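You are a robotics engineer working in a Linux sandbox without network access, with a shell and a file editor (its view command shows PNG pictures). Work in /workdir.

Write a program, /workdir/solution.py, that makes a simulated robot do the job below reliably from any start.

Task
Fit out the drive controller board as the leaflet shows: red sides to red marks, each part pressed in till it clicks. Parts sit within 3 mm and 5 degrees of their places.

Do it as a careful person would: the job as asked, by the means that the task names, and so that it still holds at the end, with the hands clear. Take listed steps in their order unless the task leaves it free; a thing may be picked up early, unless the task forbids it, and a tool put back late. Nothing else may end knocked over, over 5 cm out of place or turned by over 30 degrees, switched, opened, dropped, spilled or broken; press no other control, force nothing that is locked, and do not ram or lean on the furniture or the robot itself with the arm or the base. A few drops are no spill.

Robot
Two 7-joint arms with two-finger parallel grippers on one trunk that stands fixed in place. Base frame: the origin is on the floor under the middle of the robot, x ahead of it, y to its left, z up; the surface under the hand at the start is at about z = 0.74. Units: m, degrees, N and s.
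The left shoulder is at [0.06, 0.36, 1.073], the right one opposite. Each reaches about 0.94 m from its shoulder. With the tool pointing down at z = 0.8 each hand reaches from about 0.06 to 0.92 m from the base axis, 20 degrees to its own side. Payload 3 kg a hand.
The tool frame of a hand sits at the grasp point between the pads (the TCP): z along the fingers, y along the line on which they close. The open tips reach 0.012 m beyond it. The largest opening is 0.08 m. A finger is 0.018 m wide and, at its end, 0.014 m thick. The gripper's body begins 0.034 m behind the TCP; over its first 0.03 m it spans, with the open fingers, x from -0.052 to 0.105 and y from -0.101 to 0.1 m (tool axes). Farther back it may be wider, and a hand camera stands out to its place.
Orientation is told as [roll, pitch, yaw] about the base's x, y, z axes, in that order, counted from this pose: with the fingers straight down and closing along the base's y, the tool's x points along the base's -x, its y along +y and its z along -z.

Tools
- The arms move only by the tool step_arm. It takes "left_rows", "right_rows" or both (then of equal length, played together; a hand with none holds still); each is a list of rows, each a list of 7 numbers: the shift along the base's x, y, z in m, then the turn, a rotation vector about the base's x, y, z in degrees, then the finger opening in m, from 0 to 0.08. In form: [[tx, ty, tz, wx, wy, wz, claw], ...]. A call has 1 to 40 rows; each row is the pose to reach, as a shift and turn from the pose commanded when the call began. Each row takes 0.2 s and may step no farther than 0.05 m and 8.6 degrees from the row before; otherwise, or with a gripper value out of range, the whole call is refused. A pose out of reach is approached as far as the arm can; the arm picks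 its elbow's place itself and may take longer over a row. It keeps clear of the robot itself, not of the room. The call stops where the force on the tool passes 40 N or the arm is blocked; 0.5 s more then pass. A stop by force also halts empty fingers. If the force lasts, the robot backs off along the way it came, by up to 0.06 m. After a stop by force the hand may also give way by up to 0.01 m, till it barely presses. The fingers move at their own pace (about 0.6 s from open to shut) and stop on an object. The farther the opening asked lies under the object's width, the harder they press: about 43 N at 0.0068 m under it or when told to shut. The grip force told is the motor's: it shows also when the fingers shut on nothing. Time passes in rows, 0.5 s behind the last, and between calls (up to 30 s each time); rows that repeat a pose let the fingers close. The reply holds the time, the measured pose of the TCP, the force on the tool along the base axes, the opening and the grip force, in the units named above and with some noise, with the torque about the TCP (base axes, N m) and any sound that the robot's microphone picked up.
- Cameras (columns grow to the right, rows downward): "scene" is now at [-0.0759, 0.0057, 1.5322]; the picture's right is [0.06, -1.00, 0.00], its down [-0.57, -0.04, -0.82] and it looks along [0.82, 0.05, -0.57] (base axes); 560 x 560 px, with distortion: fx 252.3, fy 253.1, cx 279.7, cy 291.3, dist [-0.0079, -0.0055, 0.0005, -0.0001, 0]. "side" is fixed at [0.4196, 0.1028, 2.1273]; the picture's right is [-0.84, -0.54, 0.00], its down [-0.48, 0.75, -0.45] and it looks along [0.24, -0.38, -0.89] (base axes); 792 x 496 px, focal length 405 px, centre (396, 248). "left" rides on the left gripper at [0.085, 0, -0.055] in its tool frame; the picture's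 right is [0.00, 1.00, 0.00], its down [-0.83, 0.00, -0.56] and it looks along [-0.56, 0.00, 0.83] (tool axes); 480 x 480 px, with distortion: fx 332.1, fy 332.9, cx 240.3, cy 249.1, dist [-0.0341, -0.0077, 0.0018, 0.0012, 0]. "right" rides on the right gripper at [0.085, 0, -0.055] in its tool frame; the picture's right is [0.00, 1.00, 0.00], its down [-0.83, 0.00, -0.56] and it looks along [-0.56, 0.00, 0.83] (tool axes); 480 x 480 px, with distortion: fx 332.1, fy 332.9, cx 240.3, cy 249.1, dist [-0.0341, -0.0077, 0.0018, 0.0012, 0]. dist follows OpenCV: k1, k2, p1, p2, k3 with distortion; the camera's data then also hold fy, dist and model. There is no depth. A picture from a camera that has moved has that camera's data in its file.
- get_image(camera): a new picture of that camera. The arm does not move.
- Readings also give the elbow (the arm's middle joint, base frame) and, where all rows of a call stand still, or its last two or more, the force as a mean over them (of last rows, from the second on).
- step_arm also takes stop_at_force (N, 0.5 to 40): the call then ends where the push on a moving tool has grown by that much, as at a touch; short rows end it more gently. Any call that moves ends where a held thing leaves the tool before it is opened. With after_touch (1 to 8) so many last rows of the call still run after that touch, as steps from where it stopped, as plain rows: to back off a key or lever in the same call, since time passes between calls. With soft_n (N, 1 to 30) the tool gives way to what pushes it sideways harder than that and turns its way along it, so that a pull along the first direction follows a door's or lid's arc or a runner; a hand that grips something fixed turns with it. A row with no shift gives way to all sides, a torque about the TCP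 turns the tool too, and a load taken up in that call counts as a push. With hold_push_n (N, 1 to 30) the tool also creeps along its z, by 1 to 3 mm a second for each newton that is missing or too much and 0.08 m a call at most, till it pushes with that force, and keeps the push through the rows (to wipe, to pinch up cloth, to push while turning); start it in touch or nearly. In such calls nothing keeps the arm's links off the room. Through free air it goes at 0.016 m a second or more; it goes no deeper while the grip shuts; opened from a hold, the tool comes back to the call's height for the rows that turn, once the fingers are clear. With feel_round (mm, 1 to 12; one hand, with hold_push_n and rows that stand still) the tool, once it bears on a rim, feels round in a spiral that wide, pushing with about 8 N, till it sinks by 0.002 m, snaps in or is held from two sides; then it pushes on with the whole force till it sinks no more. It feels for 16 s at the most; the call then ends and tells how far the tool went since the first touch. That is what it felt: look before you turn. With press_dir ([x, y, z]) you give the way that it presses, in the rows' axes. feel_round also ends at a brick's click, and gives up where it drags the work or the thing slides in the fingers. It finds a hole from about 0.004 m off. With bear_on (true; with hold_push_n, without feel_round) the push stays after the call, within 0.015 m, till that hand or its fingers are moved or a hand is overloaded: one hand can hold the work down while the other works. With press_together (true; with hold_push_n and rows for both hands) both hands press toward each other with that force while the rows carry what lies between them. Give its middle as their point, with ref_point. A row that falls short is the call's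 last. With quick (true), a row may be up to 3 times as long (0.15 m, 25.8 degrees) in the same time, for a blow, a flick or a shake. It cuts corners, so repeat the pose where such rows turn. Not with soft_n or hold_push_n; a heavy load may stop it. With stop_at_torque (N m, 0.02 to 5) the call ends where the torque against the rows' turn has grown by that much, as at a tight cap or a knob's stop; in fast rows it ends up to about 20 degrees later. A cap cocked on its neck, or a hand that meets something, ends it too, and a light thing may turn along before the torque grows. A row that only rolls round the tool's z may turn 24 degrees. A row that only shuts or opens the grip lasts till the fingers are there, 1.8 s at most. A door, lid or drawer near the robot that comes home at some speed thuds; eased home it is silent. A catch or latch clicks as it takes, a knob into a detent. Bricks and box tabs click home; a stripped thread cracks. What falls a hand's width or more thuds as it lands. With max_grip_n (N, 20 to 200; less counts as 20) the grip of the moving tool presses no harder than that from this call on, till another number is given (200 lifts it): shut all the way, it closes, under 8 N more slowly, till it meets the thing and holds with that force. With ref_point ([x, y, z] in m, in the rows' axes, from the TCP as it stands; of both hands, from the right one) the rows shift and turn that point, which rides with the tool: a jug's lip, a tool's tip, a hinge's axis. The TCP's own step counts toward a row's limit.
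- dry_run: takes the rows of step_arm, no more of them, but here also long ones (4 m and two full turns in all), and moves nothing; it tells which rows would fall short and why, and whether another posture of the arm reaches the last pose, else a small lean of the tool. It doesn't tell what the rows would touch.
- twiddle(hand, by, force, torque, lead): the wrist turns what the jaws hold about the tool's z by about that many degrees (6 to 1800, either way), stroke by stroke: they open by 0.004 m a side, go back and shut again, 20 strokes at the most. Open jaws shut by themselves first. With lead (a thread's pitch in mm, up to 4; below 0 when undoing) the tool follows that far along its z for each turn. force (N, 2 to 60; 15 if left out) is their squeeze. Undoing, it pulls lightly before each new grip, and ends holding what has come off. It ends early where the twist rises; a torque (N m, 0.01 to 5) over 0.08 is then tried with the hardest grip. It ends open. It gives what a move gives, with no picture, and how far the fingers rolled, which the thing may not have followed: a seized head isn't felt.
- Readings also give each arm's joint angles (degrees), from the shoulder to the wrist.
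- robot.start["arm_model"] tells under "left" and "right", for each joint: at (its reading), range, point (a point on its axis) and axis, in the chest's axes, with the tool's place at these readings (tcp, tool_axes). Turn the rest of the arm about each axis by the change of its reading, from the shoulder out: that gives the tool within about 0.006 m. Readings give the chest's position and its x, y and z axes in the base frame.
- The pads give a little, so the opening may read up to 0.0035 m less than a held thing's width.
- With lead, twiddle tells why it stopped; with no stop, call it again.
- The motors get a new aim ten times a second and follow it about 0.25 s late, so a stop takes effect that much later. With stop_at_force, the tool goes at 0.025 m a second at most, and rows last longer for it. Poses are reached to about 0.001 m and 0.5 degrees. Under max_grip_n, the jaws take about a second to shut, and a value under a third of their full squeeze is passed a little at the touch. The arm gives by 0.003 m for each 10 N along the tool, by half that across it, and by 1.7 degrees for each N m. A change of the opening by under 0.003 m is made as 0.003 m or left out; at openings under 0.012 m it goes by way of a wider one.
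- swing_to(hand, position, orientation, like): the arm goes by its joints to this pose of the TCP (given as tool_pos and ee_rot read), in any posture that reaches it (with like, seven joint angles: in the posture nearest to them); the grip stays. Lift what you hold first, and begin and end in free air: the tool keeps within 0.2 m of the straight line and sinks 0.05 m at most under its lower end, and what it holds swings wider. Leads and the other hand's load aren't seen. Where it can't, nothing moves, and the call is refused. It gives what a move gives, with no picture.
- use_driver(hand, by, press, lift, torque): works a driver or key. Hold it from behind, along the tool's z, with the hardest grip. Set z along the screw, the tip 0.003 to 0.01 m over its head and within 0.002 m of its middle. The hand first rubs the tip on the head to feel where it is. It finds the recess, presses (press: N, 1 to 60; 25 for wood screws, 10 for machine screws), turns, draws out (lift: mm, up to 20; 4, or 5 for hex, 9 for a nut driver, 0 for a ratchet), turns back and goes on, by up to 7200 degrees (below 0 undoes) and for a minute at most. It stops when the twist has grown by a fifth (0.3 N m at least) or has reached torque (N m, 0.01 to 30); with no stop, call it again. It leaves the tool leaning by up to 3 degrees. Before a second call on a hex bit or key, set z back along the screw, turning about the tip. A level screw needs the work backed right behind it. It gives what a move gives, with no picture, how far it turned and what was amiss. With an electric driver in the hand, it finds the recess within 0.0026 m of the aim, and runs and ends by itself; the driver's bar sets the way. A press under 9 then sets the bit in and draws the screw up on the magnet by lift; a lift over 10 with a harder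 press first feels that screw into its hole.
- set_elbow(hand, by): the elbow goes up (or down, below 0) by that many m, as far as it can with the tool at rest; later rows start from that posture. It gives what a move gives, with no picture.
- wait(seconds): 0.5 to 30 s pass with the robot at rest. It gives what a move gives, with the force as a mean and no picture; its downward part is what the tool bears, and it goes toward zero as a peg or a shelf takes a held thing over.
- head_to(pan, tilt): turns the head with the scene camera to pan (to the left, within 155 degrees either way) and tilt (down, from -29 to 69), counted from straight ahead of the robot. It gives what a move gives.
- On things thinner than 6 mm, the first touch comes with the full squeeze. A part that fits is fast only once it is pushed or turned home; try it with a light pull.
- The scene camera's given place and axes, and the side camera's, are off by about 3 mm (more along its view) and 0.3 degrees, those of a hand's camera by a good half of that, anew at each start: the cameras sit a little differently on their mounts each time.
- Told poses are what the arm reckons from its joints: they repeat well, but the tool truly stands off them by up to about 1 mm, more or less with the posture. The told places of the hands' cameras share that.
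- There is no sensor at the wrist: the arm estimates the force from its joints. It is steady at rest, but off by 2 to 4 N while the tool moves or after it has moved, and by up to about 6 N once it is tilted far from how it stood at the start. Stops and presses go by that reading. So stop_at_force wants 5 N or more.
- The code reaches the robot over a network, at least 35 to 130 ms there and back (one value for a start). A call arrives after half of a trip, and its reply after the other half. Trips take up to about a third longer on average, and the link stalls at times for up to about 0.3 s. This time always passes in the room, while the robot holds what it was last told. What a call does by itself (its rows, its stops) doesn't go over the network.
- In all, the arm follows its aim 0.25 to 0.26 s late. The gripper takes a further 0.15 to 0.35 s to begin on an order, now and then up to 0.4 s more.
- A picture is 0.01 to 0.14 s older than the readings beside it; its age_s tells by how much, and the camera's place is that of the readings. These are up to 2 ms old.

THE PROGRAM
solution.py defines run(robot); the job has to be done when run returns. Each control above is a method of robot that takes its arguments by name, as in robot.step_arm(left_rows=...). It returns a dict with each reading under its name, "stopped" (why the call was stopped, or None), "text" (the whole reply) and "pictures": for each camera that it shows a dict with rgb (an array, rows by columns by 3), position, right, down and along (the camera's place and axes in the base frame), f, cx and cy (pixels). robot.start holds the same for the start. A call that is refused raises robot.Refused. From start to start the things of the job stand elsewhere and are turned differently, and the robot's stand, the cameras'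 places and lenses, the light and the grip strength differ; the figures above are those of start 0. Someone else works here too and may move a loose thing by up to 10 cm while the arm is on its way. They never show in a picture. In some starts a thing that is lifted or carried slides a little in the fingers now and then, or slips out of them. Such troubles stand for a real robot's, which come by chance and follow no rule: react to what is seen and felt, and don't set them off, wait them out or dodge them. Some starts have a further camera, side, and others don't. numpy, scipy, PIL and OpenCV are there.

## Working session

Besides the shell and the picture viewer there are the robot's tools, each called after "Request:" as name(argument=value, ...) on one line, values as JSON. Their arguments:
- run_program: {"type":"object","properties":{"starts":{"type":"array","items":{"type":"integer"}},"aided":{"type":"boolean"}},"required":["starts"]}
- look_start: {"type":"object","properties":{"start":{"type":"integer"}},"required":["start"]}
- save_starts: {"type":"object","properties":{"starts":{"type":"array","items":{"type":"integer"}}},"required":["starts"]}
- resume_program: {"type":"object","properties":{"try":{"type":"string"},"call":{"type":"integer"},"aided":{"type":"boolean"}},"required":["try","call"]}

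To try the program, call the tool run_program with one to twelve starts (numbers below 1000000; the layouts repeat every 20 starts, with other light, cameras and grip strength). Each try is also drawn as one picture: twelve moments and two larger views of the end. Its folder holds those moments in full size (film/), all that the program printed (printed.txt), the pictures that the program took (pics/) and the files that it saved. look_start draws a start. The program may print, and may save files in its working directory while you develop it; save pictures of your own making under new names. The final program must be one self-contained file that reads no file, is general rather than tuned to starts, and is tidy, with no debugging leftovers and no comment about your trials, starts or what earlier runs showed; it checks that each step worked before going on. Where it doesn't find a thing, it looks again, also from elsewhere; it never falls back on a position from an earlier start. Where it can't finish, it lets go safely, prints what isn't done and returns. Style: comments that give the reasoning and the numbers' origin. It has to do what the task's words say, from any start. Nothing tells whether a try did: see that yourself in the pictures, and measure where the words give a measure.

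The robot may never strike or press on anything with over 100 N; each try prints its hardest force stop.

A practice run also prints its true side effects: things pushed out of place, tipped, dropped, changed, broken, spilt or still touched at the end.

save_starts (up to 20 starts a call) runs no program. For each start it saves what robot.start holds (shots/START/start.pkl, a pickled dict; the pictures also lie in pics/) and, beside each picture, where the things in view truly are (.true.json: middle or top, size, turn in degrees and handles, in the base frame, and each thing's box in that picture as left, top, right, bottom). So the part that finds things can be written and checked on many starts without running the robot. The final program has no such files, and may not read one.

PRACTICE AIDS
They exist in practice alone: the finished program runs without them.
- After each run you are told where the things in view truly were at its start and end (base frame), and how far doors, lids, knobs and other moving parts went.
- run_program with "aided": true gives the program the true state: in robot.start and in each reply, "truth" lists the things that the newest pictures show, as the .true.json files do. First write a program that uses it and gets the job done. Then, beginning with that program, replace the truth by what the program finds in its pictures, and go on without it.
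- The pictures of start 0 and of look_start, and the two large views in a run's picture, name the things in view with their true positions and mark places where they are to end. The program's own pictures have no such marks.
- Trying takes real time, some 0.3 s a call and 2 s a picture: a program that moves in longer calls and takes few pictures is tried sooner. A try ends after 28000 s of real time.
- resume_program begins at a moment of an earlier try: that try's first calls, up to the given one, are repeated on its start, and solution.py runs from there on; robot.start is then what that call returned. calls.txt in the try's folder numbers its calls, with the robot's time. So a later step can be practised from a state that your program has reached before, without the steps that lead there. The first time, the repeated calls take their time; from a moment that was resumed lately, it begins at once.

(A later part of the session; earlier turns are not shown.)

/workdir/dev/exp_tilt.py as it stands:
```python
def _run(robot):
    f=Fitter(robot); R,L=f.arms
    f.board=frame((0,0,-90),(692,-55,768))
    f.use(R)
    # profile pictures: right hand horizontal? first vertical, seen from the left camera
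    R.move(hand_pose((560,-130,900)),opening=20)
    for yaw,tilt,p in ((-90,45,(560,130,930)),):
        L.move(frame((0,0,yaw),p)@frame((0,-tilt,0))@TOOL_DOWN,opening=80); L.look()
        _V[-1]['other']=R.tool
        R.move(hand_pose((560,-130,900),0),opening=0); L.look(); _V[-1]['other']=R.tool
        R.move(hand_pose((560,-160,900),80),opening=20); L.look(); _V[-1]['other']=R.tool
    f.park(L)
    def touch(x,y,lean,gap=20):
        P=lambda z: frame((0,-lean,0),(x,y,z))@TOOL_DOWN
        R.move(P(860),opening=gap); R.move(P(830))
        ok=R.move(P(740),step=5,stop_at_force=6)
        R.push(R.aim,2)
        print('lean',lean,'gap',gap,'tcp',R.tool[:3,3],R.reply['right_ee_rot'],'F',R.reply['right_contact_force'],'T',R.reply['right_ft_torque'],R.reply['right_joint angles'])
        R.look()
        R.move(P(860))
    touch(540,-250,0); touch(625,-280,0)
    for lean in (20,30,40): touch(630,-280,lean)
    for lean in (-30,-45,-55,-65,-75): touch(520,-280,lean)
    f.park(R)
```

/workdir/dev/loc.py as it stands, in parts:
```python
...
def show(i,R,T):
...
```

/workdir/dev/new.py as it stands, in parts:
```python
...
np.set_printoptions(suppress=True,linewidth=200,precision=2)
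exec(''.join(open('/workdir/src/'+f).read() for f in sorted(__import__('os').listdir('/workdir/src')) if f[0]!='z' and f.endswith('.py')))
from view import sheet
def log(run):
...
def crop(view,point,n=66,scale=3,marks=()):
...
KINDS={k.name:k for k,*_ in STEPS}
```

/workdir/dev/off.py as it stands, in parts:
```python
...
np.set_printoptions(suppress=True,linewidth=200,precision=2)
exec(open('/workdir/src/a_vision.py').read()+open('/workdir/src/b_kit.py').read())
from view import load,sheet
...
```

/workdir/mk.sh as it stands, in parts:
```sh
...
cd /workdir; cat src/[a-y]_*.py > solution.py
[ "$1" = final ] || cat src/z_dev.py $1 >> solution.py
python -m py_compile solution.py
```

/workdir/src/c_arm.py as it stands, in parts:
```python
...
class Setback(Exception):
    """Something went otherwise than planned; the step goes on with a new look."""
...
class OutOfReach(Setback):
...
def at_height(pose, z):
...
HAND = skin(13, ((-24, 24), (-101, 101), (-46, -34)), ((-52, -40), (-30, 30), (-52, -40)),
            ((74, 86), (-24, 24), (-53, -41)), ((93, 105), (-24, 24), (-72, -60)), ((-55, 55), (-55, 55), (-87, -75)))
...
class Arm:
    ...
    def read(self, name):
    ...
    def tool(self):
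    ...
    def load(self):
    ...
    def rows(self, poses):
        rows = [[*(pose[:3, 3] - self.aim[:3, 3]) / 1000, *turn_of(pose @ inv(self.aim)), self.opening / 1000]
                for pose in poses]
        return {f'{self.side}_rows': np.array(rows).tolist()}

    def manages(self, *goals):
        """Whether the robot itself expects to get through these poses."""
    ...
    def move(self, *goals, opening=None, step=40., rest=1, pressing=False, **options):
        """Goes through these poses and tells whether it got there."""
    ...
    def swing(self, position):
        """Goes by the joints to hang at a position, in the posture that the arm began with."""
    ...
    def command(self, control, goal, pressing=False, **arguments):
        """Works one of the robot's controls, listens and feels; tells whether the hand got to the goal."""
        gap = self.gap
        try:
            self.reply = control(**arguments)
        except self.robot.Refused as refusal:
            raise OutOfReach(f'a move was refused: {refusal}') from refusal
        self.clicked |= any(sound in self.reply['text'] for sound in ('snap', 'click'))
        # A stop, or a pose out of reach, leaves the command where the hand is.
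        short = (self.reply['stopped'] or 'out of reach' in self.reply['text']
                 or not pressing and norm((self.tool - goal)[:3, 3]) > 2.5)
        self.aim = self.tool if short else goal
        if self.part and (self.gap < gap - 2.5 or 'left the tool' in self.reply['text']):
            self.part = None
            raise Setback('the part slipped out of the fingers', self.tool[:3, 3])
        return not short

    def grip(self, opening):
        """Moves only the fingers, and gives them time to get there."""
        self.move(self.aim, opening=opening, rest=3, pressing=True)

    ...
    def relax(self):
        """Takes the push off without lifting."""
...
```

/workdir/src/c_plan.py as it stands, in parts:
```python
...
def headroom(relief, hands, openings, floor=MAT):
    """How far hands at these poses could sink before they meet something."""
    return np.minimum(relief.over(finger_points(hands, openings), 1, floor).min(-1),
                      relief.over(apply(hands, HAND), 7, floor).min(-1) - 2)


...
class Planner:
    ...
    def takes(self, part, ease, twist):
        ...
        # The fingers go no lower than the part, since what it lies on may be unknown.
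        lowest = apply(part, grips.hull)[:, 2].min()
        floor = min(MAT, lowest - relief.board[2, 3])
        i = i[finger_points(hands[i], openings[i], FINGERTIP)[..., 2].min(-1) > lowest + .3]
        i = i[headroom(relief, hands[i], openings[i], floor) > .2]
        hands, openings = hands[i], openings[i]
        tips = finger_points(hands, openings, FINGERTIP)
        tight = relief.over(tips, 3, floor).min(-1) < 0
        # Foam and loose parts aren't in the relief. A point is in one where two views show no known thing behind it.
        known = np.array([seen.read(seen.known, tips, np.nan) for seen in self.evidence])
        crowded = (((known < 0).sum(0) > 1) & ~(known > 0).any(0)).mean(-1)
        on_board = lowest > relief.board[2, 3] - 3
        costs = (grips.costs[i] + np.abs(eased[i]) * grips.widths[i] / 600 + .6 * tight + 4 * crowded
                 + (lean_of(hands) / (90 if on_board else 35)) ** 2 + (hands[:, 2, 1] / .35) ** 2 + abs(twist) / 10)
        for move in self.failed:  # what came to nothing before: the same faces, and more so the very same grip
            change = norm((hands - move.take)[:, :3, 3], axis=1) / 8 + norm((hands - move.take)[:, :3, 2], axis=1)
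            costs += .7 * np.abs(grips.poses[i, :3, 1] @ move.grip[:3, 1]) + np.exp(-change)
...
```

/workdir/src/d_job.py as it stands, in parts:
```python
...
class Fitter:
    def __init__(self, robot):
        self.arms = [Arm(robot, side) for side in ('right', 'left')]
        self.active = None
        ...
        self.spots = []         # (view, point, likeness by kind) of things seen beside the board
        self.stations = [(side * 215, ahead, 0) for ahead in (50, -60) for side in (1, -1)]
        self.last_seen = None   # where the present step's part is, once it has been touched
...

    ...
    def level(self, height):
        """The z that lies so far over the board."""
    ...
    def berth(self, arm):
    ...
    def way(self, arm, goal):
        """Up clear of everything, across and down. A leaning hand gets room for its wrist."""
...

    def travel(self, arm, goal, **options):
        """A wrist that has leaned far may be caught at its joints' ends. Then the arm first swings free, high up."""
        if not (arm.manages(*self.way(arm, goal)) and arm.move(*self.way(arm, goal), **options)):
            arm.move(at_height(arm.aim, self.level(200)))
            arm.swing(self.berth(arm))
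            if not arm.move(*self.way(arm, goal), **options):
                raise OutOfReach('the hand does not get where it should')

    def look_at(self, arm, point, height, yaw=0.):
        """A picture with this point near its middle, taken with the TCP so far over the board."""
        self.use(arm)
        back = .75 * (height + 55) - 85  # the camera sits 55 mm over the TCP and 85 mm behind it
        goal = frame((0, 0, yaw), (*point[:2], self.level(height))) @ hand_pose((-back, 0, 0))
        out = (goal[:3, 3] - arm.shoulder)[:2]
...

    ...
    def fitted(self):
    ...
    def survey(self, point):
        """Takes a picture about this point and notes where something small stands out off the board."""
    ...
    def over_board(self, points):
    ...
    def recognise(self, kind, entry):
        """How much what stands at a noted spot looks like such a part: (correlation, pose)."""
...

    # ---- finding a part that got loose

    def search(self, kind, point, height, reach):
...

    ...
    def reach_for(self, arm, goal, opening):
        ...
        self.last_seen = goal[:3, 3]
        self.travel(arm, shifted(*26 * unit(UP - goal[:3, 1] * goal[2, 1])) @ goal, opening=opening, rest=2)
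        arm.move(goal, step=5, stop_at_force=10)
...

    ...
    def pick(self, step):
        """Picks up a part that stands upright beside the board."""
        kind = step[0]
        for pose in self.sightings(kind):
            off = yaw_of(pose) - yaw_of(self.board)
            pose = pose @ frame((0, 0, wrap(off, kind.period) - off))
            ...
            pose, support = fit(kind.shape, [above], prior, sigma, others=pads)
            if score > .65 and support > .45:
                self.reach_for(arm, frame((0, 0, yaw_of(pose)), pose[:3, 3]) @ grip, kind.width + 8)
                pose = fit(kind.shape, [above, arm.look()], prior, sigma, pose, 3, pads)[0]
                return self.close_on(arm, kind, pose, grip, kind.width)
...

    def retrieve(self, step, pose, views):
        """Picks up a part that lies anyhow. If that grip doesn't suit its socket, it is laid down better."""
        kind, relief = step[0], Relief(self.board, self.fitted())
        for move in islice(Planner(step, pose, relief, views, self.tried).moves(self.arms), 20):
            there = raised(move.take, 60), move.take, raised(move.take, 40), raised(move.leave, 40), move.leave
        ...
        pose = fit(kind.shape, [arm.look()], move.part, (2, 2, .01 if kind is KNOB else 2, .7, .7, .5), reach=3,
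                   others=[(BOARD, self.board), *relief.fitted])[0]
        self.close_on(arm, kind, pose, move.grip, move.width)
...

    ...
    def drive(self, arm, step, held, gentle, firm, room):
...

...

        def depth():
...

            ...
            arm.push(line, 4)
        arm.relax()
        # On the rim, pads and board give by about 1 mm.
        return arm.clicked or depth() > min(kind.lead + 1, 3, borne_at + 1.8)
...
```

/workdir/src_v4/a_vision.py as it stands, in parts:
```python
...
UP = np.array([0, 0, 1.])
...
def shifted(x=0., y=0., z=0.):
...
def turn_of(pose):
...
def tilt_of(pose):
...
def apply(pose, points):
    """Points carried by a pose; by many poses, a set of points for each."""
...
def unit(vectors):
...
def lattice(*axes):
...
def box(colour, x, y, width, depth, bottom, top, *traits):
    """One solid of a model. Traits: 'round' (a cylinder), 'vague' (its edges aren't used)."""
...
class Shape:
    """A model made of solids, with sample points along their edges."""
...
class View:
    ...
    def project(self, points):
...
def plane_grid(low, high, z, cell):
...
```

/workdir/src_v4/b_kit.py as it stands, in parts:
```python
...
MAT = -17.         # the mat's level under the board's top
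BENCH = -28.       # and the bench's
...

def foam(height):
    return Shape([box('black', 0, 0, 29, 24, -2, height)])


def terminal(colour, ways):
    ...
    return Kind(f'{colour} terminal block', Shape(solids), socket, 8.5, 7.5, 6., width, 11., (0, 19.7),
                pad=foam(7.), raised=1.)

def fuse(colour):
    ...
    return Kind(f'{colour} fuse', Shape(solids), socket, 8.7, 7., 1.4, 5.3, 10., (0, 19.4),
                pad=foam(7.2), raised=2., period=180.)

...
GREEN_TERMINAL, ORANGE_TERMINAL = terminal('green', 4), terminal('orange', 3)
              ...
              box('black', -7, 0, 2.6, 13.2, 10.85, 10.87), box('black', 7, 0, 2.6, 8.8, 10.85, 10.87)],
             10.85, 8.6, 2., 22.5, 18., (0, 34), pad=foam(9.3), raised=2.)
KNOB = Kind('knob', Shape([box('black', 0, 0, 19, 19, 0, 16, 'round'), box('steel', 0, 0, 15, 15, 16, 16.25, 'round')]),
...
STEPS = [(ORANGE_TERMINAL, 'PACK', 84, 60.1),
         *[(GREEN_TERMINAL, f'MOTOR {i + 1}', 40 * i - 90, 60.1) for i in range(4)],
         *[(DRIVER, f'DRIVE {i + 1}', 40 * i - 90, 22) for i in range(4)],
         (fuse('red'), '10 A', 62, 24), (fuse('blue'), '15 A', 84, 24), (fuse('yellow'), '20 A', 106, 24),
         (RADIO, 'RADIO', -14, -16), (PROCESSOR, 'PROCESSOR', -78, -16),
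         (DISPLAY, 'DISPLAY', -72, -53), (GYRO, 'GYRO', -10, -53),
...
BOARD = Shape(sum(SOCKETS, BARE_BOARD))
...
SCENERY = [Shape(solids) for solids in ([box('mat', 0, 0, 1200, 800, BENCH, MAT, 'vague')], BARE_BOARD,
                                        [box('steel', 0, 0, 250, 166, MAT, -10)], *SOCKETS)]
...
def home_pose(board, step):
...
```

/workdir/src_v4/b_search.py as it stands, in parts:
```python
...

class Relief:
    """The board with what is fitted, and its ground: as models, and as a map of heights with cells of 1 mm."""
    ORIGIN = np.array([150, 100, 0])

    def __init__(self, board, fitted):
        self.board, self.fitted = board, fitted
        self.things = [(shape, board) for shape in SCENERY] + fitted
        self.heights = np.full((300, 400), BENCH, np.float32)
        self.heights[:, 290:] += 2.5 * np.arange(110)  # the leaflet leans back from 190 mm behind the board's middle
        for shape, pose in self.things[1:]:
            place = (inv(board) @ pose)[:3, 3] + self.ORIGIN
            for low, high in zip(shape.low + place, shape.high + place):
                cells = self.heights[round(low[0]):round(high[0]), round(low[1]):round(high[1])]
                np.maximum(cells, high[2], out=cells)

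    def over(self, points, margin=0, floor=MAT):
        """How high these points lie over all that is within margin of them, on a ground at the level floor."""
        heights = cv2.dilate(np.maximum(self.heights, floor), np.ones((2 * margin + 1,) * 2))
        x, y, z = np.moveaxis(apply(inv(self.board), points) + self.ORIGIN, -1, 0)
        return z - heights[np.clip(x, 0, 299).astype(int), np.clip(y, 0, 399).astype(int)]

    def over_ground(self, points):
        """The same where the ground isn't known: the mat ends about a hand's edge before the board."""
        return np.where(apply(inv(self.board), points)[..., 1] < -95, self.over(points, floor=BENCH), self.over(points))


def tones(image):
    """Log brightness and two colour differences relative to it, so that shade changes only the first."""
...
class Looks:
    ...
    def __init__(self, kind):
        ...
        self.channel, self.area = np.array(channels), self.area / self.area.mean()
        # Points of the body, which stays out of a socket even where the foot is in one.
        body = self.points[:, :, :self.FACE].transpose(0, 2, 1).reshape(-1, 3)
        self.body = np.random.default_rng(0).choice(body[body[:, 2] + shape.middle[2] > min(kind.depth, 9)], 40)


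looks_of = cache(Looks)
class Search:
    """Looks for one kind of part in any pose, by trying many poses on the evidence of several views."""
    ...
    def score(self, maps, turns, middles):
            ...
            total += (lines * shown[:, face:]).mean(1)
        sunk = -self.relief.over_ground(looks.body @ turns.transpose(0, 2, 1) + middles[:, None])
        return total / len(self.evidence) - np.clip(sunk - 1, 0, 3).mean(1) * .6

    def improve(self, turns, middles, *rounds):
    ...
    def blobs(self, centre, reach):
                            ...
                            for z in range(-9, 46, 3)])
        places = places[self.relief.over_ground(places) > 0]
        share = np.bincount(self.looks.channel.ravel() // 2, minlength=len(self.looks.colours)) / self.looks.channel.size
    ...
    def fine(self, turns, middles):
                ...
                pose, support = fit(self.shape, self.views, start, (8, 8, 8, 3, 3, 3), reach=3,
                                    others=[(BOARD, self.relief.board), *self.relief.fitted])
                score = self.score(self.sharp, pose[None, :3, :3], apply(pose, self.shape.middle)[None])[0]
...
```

```bash
cd /workdir && python dev/tr.py 014_start38 odd 2300; cat > /tmp/t3.py <<'E'
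exec(open('/workdir/dev/new.py').read())
ims=[]
for run,k,pick in (('014_start33',6,(0,2)),('014_start37',2,(0,2))):
    V,F,S=log(run); L=pickle.load(open(f'/workdir/runs/{run}/log.pkl','rb')); s=L['searches'][k]
    for j in pick: ims.append(crop(V[s['views'][j]],apply(s['pose'],GREEN_TERMINAL.shape.middle),66,2))
for run,k in (('014_start34',-1),('014_start36',-1),('014_start39',0),('014_start33',0)):
    V,F,S=log(run); L=pickle.load(open(f'/workdir/runs/{run}/log.pkl','rb'))
    ss=[s for s in L['searches'] if ('A' == s['step'][-1] if k<0 else True)]; s=ss[1]
    ims.append(crop(V[s['views'][2]],s['pose'][:3,3],132,1))
cv2.imwrite('/tmp/a.png',np.vstack([np.hstack(ims[:4]),np.hstack(ims[4:])])[...,::-1])
E
python /tmp/t3.py
```

```text
== 014_start38
MOTOR 2 #37 gap20.3 {DROP u 0.2} {!drop} {S0r110 1.13 t1[-159 133 -6] T 0.8 t0} {MOVE 0.1 l x w21.1 L9 SOCK L8} gap20.5 LLLLL 7.9:3 8.1:9 8.3:14 8.4:19 9.3:23* |9.3 
MOTOR 4 #93 gap20.3 {DROP u 0.5} {!drop} {S1r110 1.53 t48[-129 113 -9] T 0.8 t51} {S2r20 1.41 t50[-129 113 -9] T 1.0 t51} {MOVE 3.1 l x w21.1 L6 L0>t55} {!fingers did not} {S3r110 1.45 t49[-129 113 -9] T 0.4 t51} {MOVE 4.2 l x w21.1 L2 L5>t55} gap20.5 {S4r110 1.09 t49[98 -60 6] T 1.0 t53} {MOVE 0.3 r x w21.1 L49 SOCK L0} gap20.3 LLLL 6.3:1 8.2:6 9.3:12* |9.4 
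20 A #184 gap4.3 {DROP u 0.4} {!drop} {S5r110 0.87 t4[209 70 -14] T 7.0 t180} {S6r20 0.80 t3[209 71 -15] T 7.1 t180} {MOVE 0.1 r y w19.1 L3 SOCK L0} {!fingers did not} {S7r110 0.91 t5[209 71 -14] T 6.5 t180} {MOVE 0.5 r x w5.4 L5 SOCK L0} {SWING} {!hand does not g} {S8r110 0.87 t4[209 70 -14] T 6.8 t180} {S9r20 0.84 t5[209 71 -14] T 7.1 t180} {MOVE 1.3 r y w19.1 L2 SOCK L5} {!fingers did not} {S10r110 0.80 t10[210 71 -14] T 7.0 t180} {S11r20 0.82 t7[209 71 -14] T 6.8 t180} {MOVE 1.6 r x w5.4 L3 SOCK L0} {SWING} {!hand does not g} {S12r110 0.93 t1[209 70 -14] T 6.7 t180} {MOVE 2.6 r x w5.4 L4 SOCK L5} {!fingers did not} {S13r110 0.83 t4[209 71 -14] T 6.8 t180} {S14r20 0.82 t2[209 70 -15] T 7.1 t180} {MOVE 2.8 r y w19.1 L4 SOCK L5} {!fingers did not} {S15r110 0.88 t7[208 71 -14] T 6.8 t180} {S16r20 0.80 t5[210 70 -14] T 7.1 t180} {MOVE 3.7 r y w19.1 L10 SOCK L5} gap18.1 LL 7.3:2 10.9:2 |10.8 PP 1.9:11 2.0:16 2.2:22 2.3:30 2.4:36 2.2:7STOP |1.9 {!part does not c} {S17r110 1.28 t3[105 25 11] T 7.2 t180} {MOVE 0.1 r x w5.3 L9 SOCK L8} gap3.5 LLLL 7.3:2 8.6:4 8.6:12 8.5:19 8.5:25 8.5:32 |8.6 PPP 1.7:11 1.8:17 |1.9 {!part does not c} {S18r110 1.28 t0[106 25 11] T 7.2 t180} {MOVE 0.4 r y w19.1 L5 SOCK L5} gap21.9 gap24.8 {!grip missed} {S19r110 1.30 t2[106 25 11] T 7.2 t180} {MOVE 1.3 r x w5.4 L11 SOCK L10} gap4.3 LLLLL 7.8:1 11.5:0 |12.5 {!part is not in } {S20r110 1.26 t3[107 23 11] T 6.7 t180} PP 1.5:11 1.6:17 1.7:24 1.7:31 1.8:38 1.9:2STOP |2.8 {!part does not c} {S21r110 1.52 t107[84 8 9] T 0.9 t107} {MOVE 6.2 r y w18.5 L32 L40>t100} gap0.0 gap28.9 {!grip missed} {S22r110 1.32 t89[200 54 -14] T 6.4 t87} {S23r20 1.63 t86[207 53 -14] T 1.3 t87} {MOVE 2.9 r y w19.1 L3 L5>t90} gap18.1 {S24r110 1.75 t87[89 -56 2] T 0.5 t87} {MOVE 2.0 r y w19.1 L62 SOCK L25} gap18.1 LL 3.8:7 4.3:14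 4.3:21 9.2:20* |9.2 
RELAY 2 #571 gap22.4 {DROP u 0.3} {!drop} {S25r110 1.21 t90[211 40 -9] T 0.6 t90} {MOVE 2.6 r x w22.4 L1 L0>t90} {!fingers did not} {S26r110 1.22 t90[211 41 -9] T 0.5 t90} {MOVE 3.1 r z w24.6 L9 L10>t90} gap23.8 {VETO travel} {SWING} {S27r110 1.49 t91[86 -57 8] T 0.9 t90} {MOVE 1.7 r x w22.4 L41 L50>t0} gap22.1 {S28r110 1.16 t1[96 -66 17] T 0.3 t0} {MOVE 0.0 r x w22.5 L1 SOCK L0} gap22.1 L 3.2:10 4.5:14 5.2:20 7.6:21 10.0:25* |10.0 
```

View /tmp/a.png

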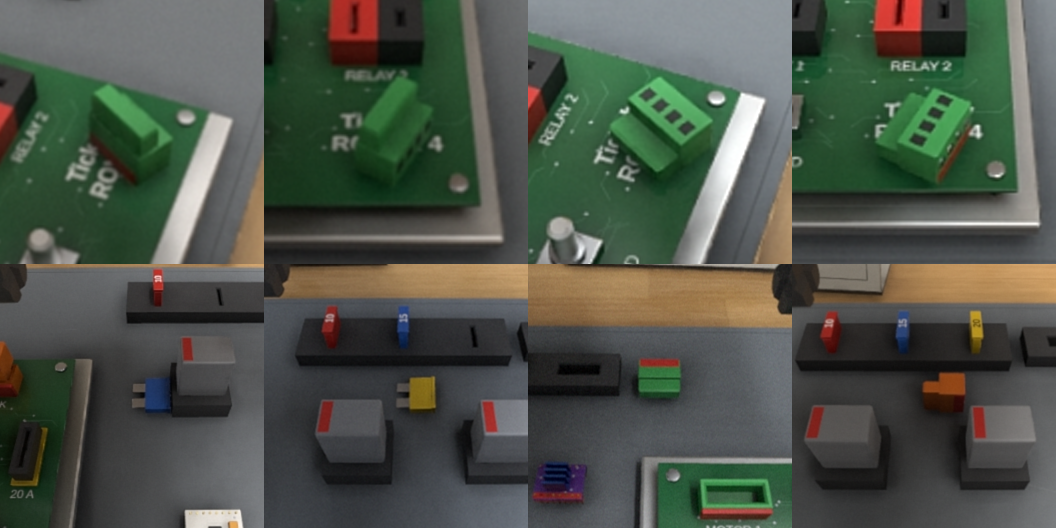

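```bash
cd /workdir && for r in 33 35 37 41 43 34; do echo == $r; grep -B4 "!SWING" runs/014_start$r/trace.txt | grep -E "NOT THERE|would fall|VETO" | sed 's/  */ /g; s/(1 is at the shoulder)//; s/right hand//; s/approached as far as the arm can//' | cut -c1-250 | head -3; done; grep -A3 "swung" runs/014_start33/trace.txt | grep "NOT THERE" | cut -c1-300
```

```text
== 33
 #432 t779 r travel<lay_down pos [ 635.1 -146.2 809.8] d [0.29 1.92 7.5 ] [0.1, 0.3, 150.0] F [-3.1, 0.2, 18.9] gap 23.7 NOT THERE [-21.8, 45.7, 44.3, 109.6, -46.2, 44.3, -100.8] 
 #433 t780 r travel<lay_down pos [ 633.6 -147.6 960.2] d [-1.5 -1.4 -7.99] [0.3, 0.0, 149.8] F [0.5, 1.5, -0.3] gap 23.7 NOT THERE [-32.2, 31.6, 58.6, 110.0, -32.4, 57.0, -108.5] 
 !VETO travel
== 35
 #238 t396 r travel<look_at pos [ 733. -173.6 861. ] d [-0.57 0.42 -2.67] [0.4, 0.2, -70.1] F [0.0, 0.8, -1.7] gap 80.0 NOT THERE [25.7, 41.0, -12.2, 91.2, 10.9, 48.5, 79.3] 
 !VETO travel
  would fall short: row 10, 11, 12 (row 10: joint 7 at its end ; short by 0.001 m and 54.0 degrees; another posture of the arm reaches the last pose)
== 37
 !VETO travel
  would fall short: row 10, 11, 12 (row 10: joint 7 at its end ; short by 0.001 m and 54.0 degrees; another posture of the arm reaches the last pose)
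== 41
 !VETO travel
  would fall short: row 11, 12, 13 (row 11: joint 7 at its end ; short by 0.0 m and 39.0 degrees; another posture of the arm reaches the last pose)
== 43
 #292 t498 r travel<reach_for pos [ 781. -214.5 800.5] d [ 0.68 -0.18 10.06] [2.4, -0.2, -23.4] F [-0.6, 0.8, 3.8] gap 25.0 NOT THERE [47.9, 71.0, -56.3, 75.4, 63.0, 64.3, 7.4] ['stopped in row 6 (): the force on the tool passed its limit at 40 N (th
 #308 t528 r travel<reach_for pos [ 778.3 -215.3 801.2] d [ 0.53 -0.69 10.55] [3.7, 1.2, -23.6] F [0.4, 0.8, 4.2] gap 24.8 NOT THERE [12.1, 52.2, -1.8, 79.8, 7.0, 47.1, 30.0] ['stopped in row 6 (): the force on the tool passed its limit at 40 N (the 
 #324 t558 r travel<reach_for pos [ 779.4 -213.3 799.7] d [-1.64 0.43 9.3 ] [0.5, 0.0, -24.1] F [-0.2, -1.8, 4.8] gap 24.8 NOT THERE [14.6, 53.1, -4.1, 78.2, 5.0, 48.5, 32.9] ['stopped in row 6 (): the force on the tool passed its limit at 40 N (the 
== 34
 #260 t443 r travel<reach_for pos [ 744.2 -211.4 796.5] d [-0.01 -0.33 4.41] [-4.4, -10.6, -2.5] F [-3.3, -1.2, 8.5] gap 22.5 NOT THERE [18.6, 44.9, -6.2, 97.4, -6.0, 29.1, 22.5] 
 #261 t445 r travel<reach_for pos [ 743.5 -211.3 963. ] d [-0.7 0.1 -4.89] [-4.2, -10.4, -2.3] F [-0.3, 0.4, -1.4] gap 22.3 NOT THERE [18.6, 28.3, -5.9, 97.9, -5.8, 45.3, 20.1] 
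 #276 t472 r travel<reach_for pos [ 767.9 -218.5 798.1] d [ 2.99 -3.64 5.39] [-0.5, 3.4, -2.1] F [0.0, -5.0, 8.0] gap 21.1 NOT THERE [8.1, 53.0, 4.1, 77.8, -3.8, 52.8, 15.2] 
  #435 t789 r travel<lay_down pos [ 635.9 -146.3  809.9] d [1.09 1.82 7.6 ] [-0.3, 0.1, 149.8] F [-3.0, 1.5, 18.5] gap 23.8 NOT THERE [1.6, 35.6, 18.8, 112.0, -18.8, 35.1, -117.2] 
  #436 t791 r recover<persist pos [ 634.6 -147.8  832.6] d [-1.3 -1.5 -7.3] [0.0, 0.0, 150.0] F [1.7, 1.7, 0.0] gap 23.8 NOT THERE [0.6, 32.7, 20.1, 112.9, -17.8, 37.3, -118.1] 
```

View /workdir/runs/014_start40/film.png

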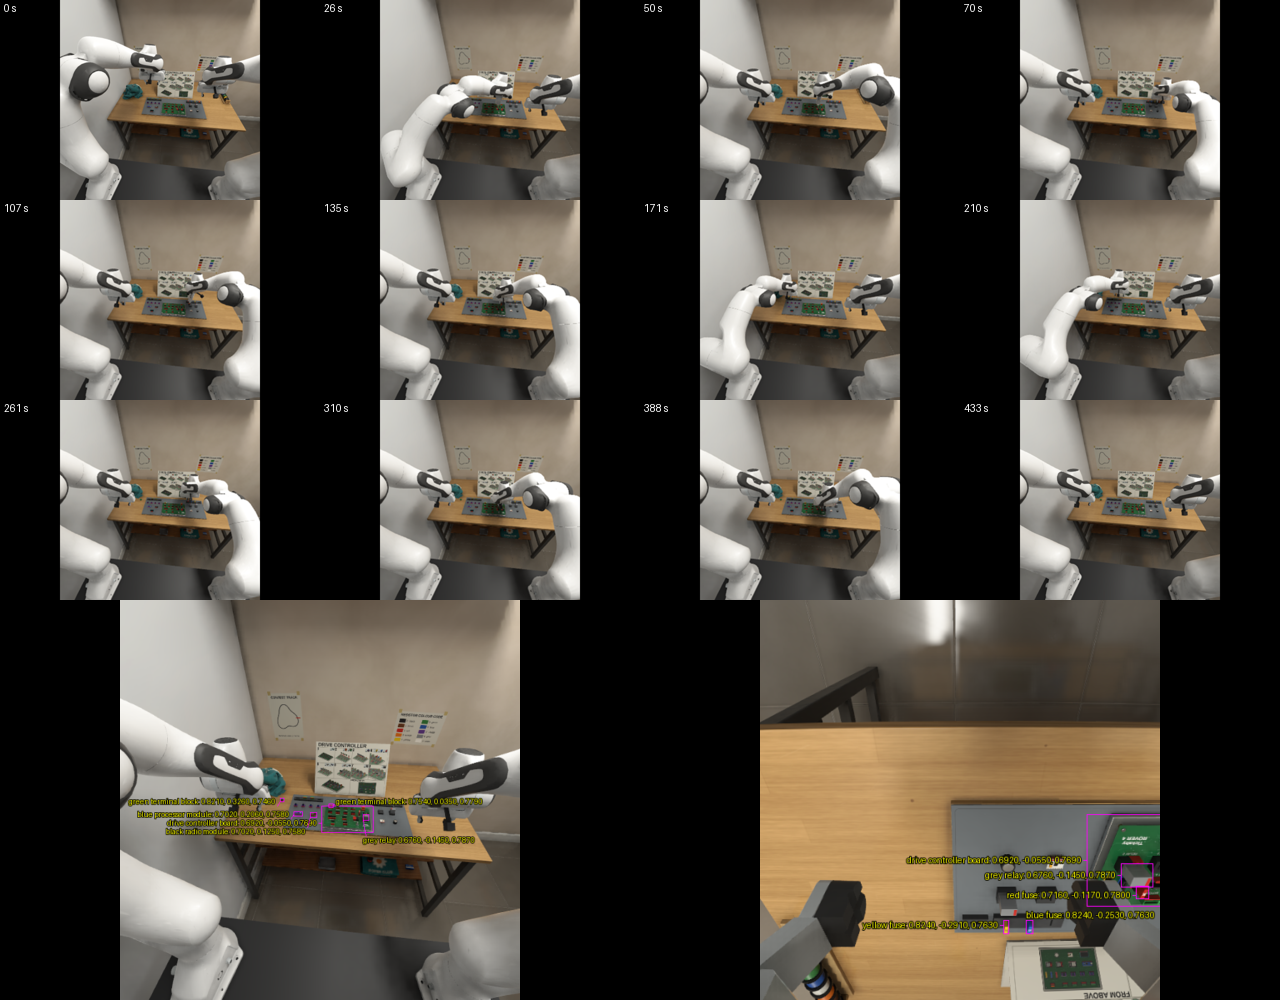

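```bash
cd /workdir && cat > /tmp/t4.py <<'E'
exec(open('/workdir/dev/new.py').read())
V,F,S=log('014_start40'); prev=None
for v in V:
    T=[(round(t['centre'][0],3),round(t['centre'][1],3),round(t['centre'][2],3),t.get('tilt')) for t in v.truth or [] if 'green term' in t['name'] and t['centre'][1]>.21]
    if T and T!=prev: print(v.n,v.call,v.step,v.tag,v.hand,T); prev=T
print([ (v.n,v.tag) for v in V if 'look_at<survey' in v.tag], set(t['name'] for v in V for t in v.truth or []))
b=list(S.values())[0]['board']; ims=[]
for v in [v for v in V if 'survey' in v.tag][:3]:
    side=np.sign(apply(inv(b),v.eye)[0])
    g=plane_grid((90,-130),(370,200),MAT+7,.7); g[...,0]*=side
    px=v.project(apply(b,g.reshape(-1,3))).reshape(*g.shape[:2],2).astype(np.float32)
    im=cv2.remap(v.rgb,px,None,cv2.INTER_LINEAR).transpose(1,0,2)[::-1].copy()
    for x in range(100,370,50): cv2.putText(im,str(x),(int((x-90)/.7),12),0,.35,(255,255,0)); cv2.line(im,(int((x-90)/.7),0),(int((x-90)/.7),470),(255,255,0),1)
    for y in range(-100,200,50): cv2.putText(im,str(y),(0,int((200-y)/.7)),0,.35,(255,255,0)); cv2.line(im,(0,int((200-y)/.7)),(400,int((200-y)/.7)),(255,255,0),1)
    ims.append(im)
cv2.imwrite('/tmp/a.png',np.hstack(ims)[...,::-1])
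E
python /tmp/t4.py
```

```text
0 5  look_at<find_board right [(0.826, 0.23, 0.762, 2)]
22 113 MOTOR 1 look_at<search left [(0.821, 0.326, 0.746, 90)]
[(7, 'look_at<survey'), (19, 'look_at<survey')] {'blue processor module', 'yellow fuse', 'grey relay', 'red fuse', 'orange terminal block', 'drive controller board', 'black radio module', 'purple driver module', 'blue fuse', 'green terminal block'}
```

View /tmp/a.png

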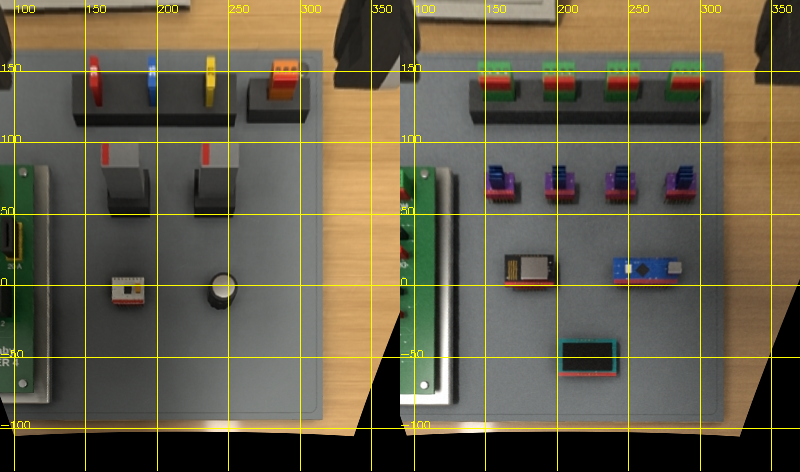

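```bash
cd /workdir && cat > dev/ed.py <<'E'
def sub(f,a,b,n=1):
    s=open(f).read(); assert s.count(a)>=1,(f,a); assert n!=1 or s.count(a)==1,(f,a,s.count(a)); open(f,'w').write(s.replace(a,b))
def between(f,a,b,new):
    s=open(f).read(); i=s.index(a); j=s.index(b,i); open(f,'w').write(s[:i]+new+s[j:])
V,K,S,A,P,J,Z=['/workdir/src/'+x for x in ('a_vision.py','b_kit.py','b_search.py','c_arm.py','c_plan.py','d_job.py','z_dev.py')]
E
python - <<'E'
exec(open('/workdir/dev/ed.py').read())
# ---- kit: true pad sizes
sub(K,'''def foam(height):
    return Shape([box('black', 0, 0, 29, 24, -2, height)])
''','''def foam(width, depth, height):
    """One part's share of a foam strip."""
    return Shape([box('black', 0, 0, width, depth, -2, height)])
''')
sub(K,"pad=foam(7.), raised=1.","pad=foam(42, 22, 7.), raised=1.")
sub(K,"pad=foam(7.2), raised=2.","pad=foam(38, 28, 7.2), raised=2.")
sub(K,"pad=foam(9.3), raised=2.","pad=foam(30, 25, 9.3), raised=2.")
# ---- relief
between(S,'class Relief:','def tones(','''class Relief:
    """The board, its ground and other things there: as models, and as a map of heights with cells of 1 mm."""
    ORIGIN = np.array([450, 100, 0])

    def __init__(self, board, others):
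        self.board, self.others = board, others
        self.things = [(shape, board) for shape in SCENERY] + others
        self.heights = np.full((900, 400), BENCH, np.float32)
        self.heights[145:755, 12:255] = MAT  # it is 626 x 258 mm; a rim is left off, as the board may have slid on it
        self.heights[:, 290:] += 2.5 * np.arange(110)  # the leaflet leans back from 190 mm behind the board's middle
        for shape, pose in self.things[1:]:
            for ranges in np.dstack([shape.low, shape.high]):
                corners = np.maximum(apply(inv(board) @ pose, lattice(*ranges)) + self.ORIGIN, (0, 0, BENCH))
                low, high = corners.min(0), corners.max(0)
                cells = self.heights[round(low[0]):round(high[0]), round(low[1]):round(high[1])]
                np.maximum(cells, high[2], out=cells)

    def over(self, points, margin=0, floor=BENCH, ceiling=np.inf):
        """How high these points lie over all that is within margin of them, its height counted within limits."""
        heights = cv2.dilate(self.heights, np.ones((2 * margin + 1,) * 2)) if margin else self.heights
        x, y, z = np.moveaxis(apply(inv(self.board), points) + self.ORIGIN, -1, 0)
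        return z - np.clip(heights[np.clip(x, 0, 899).astype(int), np.clip(y, 0, 399).astype(int)], floor, ceiling)


''')
sub(S,'''        # Points of the body, which stays out of a socket even where the foot is in one.
''','''        # Points of the body, which stays out of a socket even where the foot is in one.
''')
sub(S,'''min(kind.depth, 9)], 40)
''','''min(kind.depth, 9)], 40)
        self.foot = -shape.middle
''')
sub(S,'''        sunk = -self.relief.over_ground(looks.body @ turns.transpose(0, 2, 1) + middles[:, None])
        return total / len(self.evidence) - np.clip(sunk - 1, 0, 3).mean(1) * .6
''','''        sunk = -self.relief.over(looks.body @ turns.transpose(0, 2, 1) + middles[:, None])
        # Thin feet hardly show. That they can't be under the mat or the board tells up from down.
        buried = -self.relief.over(turns @ looks.foot + middles, ceiling=0)
        return total / len(self.evidence) - np.clip(sunk - 1, 0, 3).mean(1) * .6 - np.clip(buried - 2, 0, 4) * .12
''')
sub(S,"self.relief.over_ground(places) > 0","self.relief.over(places) > 0")
sub(S,"*self.relief.fitted]","*self.relief.others]")
# ---- arm
sub(A,'''        rows = [[*(pose[:3, 3] - self.aim[:3, 3]) / 1000, *turn_of(pose @ inv(self.aim)), self.opening / 1000]
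                for pose in poses]
        return {f'{self.side}_rows': np.array(rows).tolist()}
''','''        rows, last = [], np.zeros(3)
        for pose in poses:
            turn = turn_of(pose @ inv(self.aim))
            last = min(turn, turn - 360 * unit(turn), key=lambda each: norm(each - last))  # on past half a turn
            rows.append([*(pose[:3, 3] - self.aim[:3, 3]) / 1000, *last, self.opening / 1000])
        return {f'{self.side}_rows': np.array(rows).tolist()}
''')
between(A,"        # A stop, or a pose out of reach, leaves","    def grip(",'''        # A stop, or a pose out of reach, leaves the command where the hand is.
        off = 0 if pressing else norm((self.tool - goal)[:3, 3])
        halted = self.reply['stopped'] or 'out of reach' in self.reply['text'] or off > 15
        self.aim = self.tool if halted else goal
        if self.part and (self.gap < gap - 2.5 or 'left the tool' in self.reply['text']):
            self.part = None
            raise Setback('the part slipped out of the fingers', self.tool[:3, 3])
        return not halted and off < 4

''')
# ---- planner
sub(P,"relief.over(apply(hands, HAND), 7, floor)","relief.over(apply(hands, HAND), 7, floor)")
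sub(P,"        # Foam and loose parts aren't in the relief. A point is in one where two views show no known thing behind it.","        # A point may be inside something unknown where two views show no known thing behind it.")
# ---- job
between(J,"    def travel(self","    def look_at(",'''    def travel(self, arm, goal, **options):
        """A wrist that has leaned far may be caught at its joints' ends. Then the arm first swings free, high up."""
        if arm.manages(*self.way(arm, goal)):
            if arm.move(*self.way(arm, goal), **options):
                return
            if arm.reply['stopped'] or arm.load > 8:
                raise Setback('the hand met something on its way')
        arm.move(at_height(arm.aim, self.level(200)))
        arm.swing(self.berth(arm))
        if not arm.move(*self.way(arm, goal), **options):
            raise OutOfReach('the hand does not get where it should')

''')
sub(J,"shifted(*26 * unit(UP","shifted(*42 * unit(UP")
sub(J,'''        arm.relax()
        # On the rim''','''        unopposed = arm.load - idle < 4 and borne_at == np.inf and depth() > kind.depth + 2
        arm.relax()
        if unopposed and not arm.clicked:
            raise Setback('there is nothing to push against')
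        # On the rim''')
sub(J,"[(BOARD, self.board), *relief.fitted]","[(BOARD, self.board), *relief.others]")
sub(J,"        kind, relief = step[0], Relief(self.board, self.fitted())\n","        kind = step[0]\n        relief = Relief(self.board, self.fitted() + self.neighbours(apply(pose, kind.shape.middle)))\n")
sub(J,'''    # ---- finding a part that got loose
''','''    def neighbours(self, point):
        """The foam and the standing parts about a stray part at this point, as (shape, pose)."""
        if not self.over_board(point):
            self.survey(point)
        things = list(self.pads)
        for entry in self.spots:
            if norm(entry[1] - point) < 170:
                kind = max((step[0] for step in STEPS[len(self.done):]), key=lambda each: self.recognise(each, entry)[0])
                score, pose = self.recognise(kind, entry)
                if score > .75 and norm((pose[:3, 3] - point)[:2]) > 14:
                    things += [(shape, pose) for shape in (kind.shape, kind.pad) if shape]
        return things

    # ---- finding a part that got loose
''')
sub(J,"        self.stations = [","        self.pads = []          # (shape, pose) of the foam that parts were taken from\n        self.stations = [")
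sub(J,'''            if score > .65 and support > .45:
''','''            if score > .65 and support > .45:
                self.pads += pads
''')
E
cat > dev/fp.py <<'E'
# re-runs all logged searches offline; keeps (merit, right?) for every find
exec(open('/workdir/dev/new.py').read())
import glob,multiprocessing as mp
def one(run):
    V,F,S=log(run); L=pickle.load(open(f'/workdir/runs/{run}/log.pkl','rb')); out=[]; last=None
    for n,s in enumerate(L['searches']):
        step=[x for x in STEPS if x[1]==s['step']][0]; k=step[0]; b=s['board']; views=[V[i] for i in s['views']]
        key=(s['step'],s['reach'],tuple(np.round(s['pose'][:3,3]/6)) if s['pose'] is not None else 0)
        if key==last: continue
        last=key
        R=Search(k,views,Relief(b,[(STEPS[i][0].shape,home_pose(b,STEPS[i])) for i in s['done']]),np.random.default_rng(0)).run(s['point'],s['reach'])
        T=[t for v in views for t in v.truth or [] if all(w in t['name'] for w in k.name.split())]
        finds=[]
        for m,p in R:
            c=apply(p,k.shape.middle); t=min(T,key=lambda t:norm(np.array(t['centre'])*1000-c),default=None)
            finds.append((m,p,norm(np.array(t['centre'])*1000-c) if t else 999,t.get('tilt',0) if t else 0,apply(inv(b),c)))
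        out.append(dict(run=run,n=n,kind=k.name,reach=s['reach'],point=s['point'],finds=finds))
    return out
if __name__=='__main__':
    cv2.setNumThreads(1)
    runs=[p.split('/')[-2] for p in sorted(glob.glob('/workdir/runs/01[24]_*/log.pkl'))]
    with mp.get_context('fork').Pool(2) as p: R=sum(p.map(one,runs,1),[])
    pickle.dump(R,open('/workdir/dev/fp.pkl','wb')); print(len(R))
E
OMP_NUM_THREADS=1 OPENBLAS_NUM_THREADS=1 python dev/fp.py
```

```text
Still running in the background as job /tmp/bash_jobs.1000/49eb69f27407 (pid 5822).
```

```bash
cd /workdir && cat /tmp/bash_jobs.1000/49eb69f27407/std*; cat > /tmp/t5.py <<'E'
exec(open('/workdir/dev/new.py').read())
R=pickle.load(open('/workdir/dev/fp.pkl','rb'))
from collections import defaultdict
tr,fa=defaultdict(list),defaultdict(list)
for r in R:
    k=r['kind'].split()[-1] if 'fuse' in r['kind'] else r['kind']
    for j,(m,p,e,tt,c) in enumerate(r['finds']):
        ok=e<3 and abs(tilt_of(p)-tt)<12
        stray=tilt_of(p)>10 or (abs(c[0])<125 and abs(c[1])<83)
        if ok and stray: tr[k].append((m,r['run'][-2:],r['n']))
        elif not ok and m>.35: fa[k].append((m,r['run'][-2:],r['n'],int(min(e,99)),int(tilt_of(p)),tt,c.round().astype(int).tolist()))
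for k in tr:
    print(k,len(tr[k]),'true low:',' '.join('%.2f(%s.%d)'%x for x in sorted(tr[k])[:9]))
    print('    false:',' '.join('%.2f(%s.%d e%d t%d/%d %s)'%x for x in sorted(fa[k])[::-1][:9]).replace(', ',','))
E
python /tmp/t5.py
```

```text
236
green terminal block 55 true low: 0.44(33.8) 0.44(33.9) 0.58(37.4) 0.59(37.2) 0.61(33.6) 0.63(32.1) 0.93(43.7) 0.93(26.10) 0.94(26.9)
    false: 1.24(26.12 e0 t102/90 [71,-45,7]) 1.19(26.17 e1 t103/90 [71,-45,8]) 0.85(26.18 e12 t79/90 [68,-47,18]) 0.72(26.17 e99 t150/90 [30,49,23]) 0.70(26.17 e99 t145/2 [-44,51,21]) 0.69(26.18 e99 t153/90 [29,54,18]) 0.69(26.16 e99 t145/2 [-44,49,24]) 0.69(26.15 e99 t144/2 [-45,52,20]) 0.68(26.16 e99 t147/90 [-7,51,22])
gyro 4 true low: 0.96(29.3) 1.10(29.2) 1.17(29.1) 1.29(29.4)
    false: 1.33(26.37 e99 t2/0 [180,-7,-8]) 1.31(26.36 e99 t1/0 [180,-6,-10]) 1.30(26.35 e99 t0/0 [181,-3,-12]) 1.30(26.23 e99 t16/0 [182,-2,-14]) 1.30(26.22 e99 t33/0 [182,-4,-10]) 1.27(26.24 e99 t3/0 [181,-4,-12]) 1.27(26.19 e99 t2/0 [178,-7,-7]) 1.27(26.26 e99 t38/0 [183,-2,-12]) 1.27(26.20 e99 t3/0 [181,-4,-11])
orange terminal block 23 true low: 1.07(43.1) 1.08(43.2) 1.09(43.0) 1.20(33.2) 1.22(35.0) 1.23(33.0) 1.26(33.3) 1.28(30.8) 1.33(33.1)
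    false: 0.54(33.0 e99 t96/90 [102,181,-15]) 0.37(33.2 e99 t126/90 [150,178,-12]) 0.37(40.0 e99 t138/0 [58,178,-12])
fuse 28 true low: 0.69(38.5) 1.11(34.4) 1.12(34.3) 1.14(32.2) 1.30(41.6) 1.35(34.2) 1.46(37.16) 1.49(32.3) 1.56(42.7)
    false: 1.34(38.22 e6 t89/87 [200,54,-14]) 1.31(38.19 e7 t3/180 [106,25,11]) 1.27(38.17 e7 t2/180 [104,25,11]) 1.26(38.20 e6 t5/180 [106,23,11]) 1.26(38.18 e7 t2/180 [106,25,11]) 0.73(43.17 e90 t126/87 [176,-13,-7]) 0.71(37.16 e64 t43/116 [87,-16,11]) 0.70(38.9 e5 t27/180 [212,71,-10]) 0.69(38.15 e5 t27/180 [212,72,-10])
relay 31 true low: 0.82(34.20) 0.84(41.8) 0.95(35.6) 0.97(33.20) 1.00(42.10) 1.04(38.25) 1.09(41.7) 1.13(35.7) 1.14(39.15)
    false: 1.11(26.42 e33 t84/0 [214,85,-5]) 1.09(26.40 e32 t87/0 [213,81,-4]) 1.09(26.42 e31 t88/0 [211,74,3]) 1.08(26.44 e35 t85/0 [214,87,-5]) 1.07(26.40 e30 t87/0 [211,72,2]) 1.07(26.43 e29 t84/0 [212,71,7]) 1.06(26.43 e37 t86/0 [182,102,-5]) 1.05(26.39 e34 t85/0 [214,86,-8]) 1.04(29.5 e59 t1/0 [241,65,2])
```

```bash
cd /workdir && sed -i "s/^for r in R:/for r in R:\n    if r['run'][-2:]=='26' and r['n']>11: continue/" /tmp/t5.py && python /tmp/t5.py | cut -c1-520; cat > /tmp/t6.py <<'E'
exec(open('/workdir/dev/new.py').read())
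R=pickle.load(open('/workdir/dev/fp.pkl','rb')); ims=[]
for run,n in (('014_start33',8),('014_start38',5),('014_start38',22),('014_start32',1)):
    V,F,S=log(run); L=pickle.load(open(f'/workdir/runs/{run}/log.pkl','rb')); s=L['searches'][n]; r=[r for r in R if r['run']==run and r['n']==n][0]
    k=KINDS[r['kind']]; p=r['finds'][0][1]
    ims.append(np.vstack([over(V[i],k.shape,p,scale=2,n=50) for i in s['views']]))
cv2.imwrite('/tmp/a.png',np.hstack(ims)[...,::-1])
E
python /tmp/t6.py
```

```text
green terminal block 53 true low: 0.44(33.8) 0.44(33.9) 0.58(37.4) 0.59(37.2) 0.61(33.6) 0.63(32.1) 0.93(43.7) 0.93(26.10) 0.94(26.9)
    false: 0.67(26.11 e99 t149/90 [31,53,19]) 0.63(26.11 e99 t154/90 [-6,48,18]) 0.36(33.6 e99 t129/180 [-13,35,25])
gyro 4 true low: 0.96(29.3) 1.10(29.2) 1.17(29.1) 1.29(29.4)
    false: 
orange terminal block 23 true low: 1.07(43.1) 1.08(43.2) 1.09(43.0) 1.20(33.2) 1.22(35.0) 1.23(33.0) 1.26(33.3) 1.28(30.8) 1.33(33.1)
    false: 0.54(33.0 e99 t96/90 [102,181,-15]) 0.37(33.2 e99 t126/90 [150,178,-12]) 0.37(40.0 e99 t138/0 [58,178,-12])
fuse 28 true low: 0.69(38.5) 1.11(34.4) 1.12(34.3) 1.14(32.2) 1.30(41.6) 1.35(34.2) 1.46(37.16) 1.49(32.3) 1.56(42.7)
    false: 1.34(38.22 e6 t89/87 [200,54,-14]) 1.31(38.19 e7 t3/180 [106,25,11]) 1.27(38.17 e7 t2/180 [104,25,11]) 1.26(38.20 e6 t5/180 [106,23,11]) 1.26(38.18 e7 t2/180 [106,25,11]) 0.73(43.17 e90 t126/87 [176,-13,-7]) 0.71(37.16 e64 t43/116 [87,-16,11]) 0.70(38.9 e5 t27/180 [212,71,-10]) 0.69(38.15 e5 t27/180 [212,72,-10])
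relay 31 true low: 0.82(34.20) 0.84(41.8) 0.95(35.6) 0.97(33.20) 1.00(42.10) 1.04(38.25) 1.09(41.7) 1.13(35.7) 1.14(39.15)
    false: 1.04(29.5 e59 t1/0 [241,65,2]) 0.98(36.20 e60 t4/0 [241,65,2]) 0.95(40.5 e55 t11/0 [236,65,1]) 0.81(43.18 e60 t2/0 [240,65,2]) 0.76(39.16 e83 t13/90 [236,68,1]) 0.69(39.16 e88 t179/90 [240,65,11]) 0.66(43.20 e13 t86/0 [178,61,-10]) 0.66(34.19 e13 t83/0 [238,59,-10]) 0.66(37.20 e14 t79/0 [238,60,-12])
```

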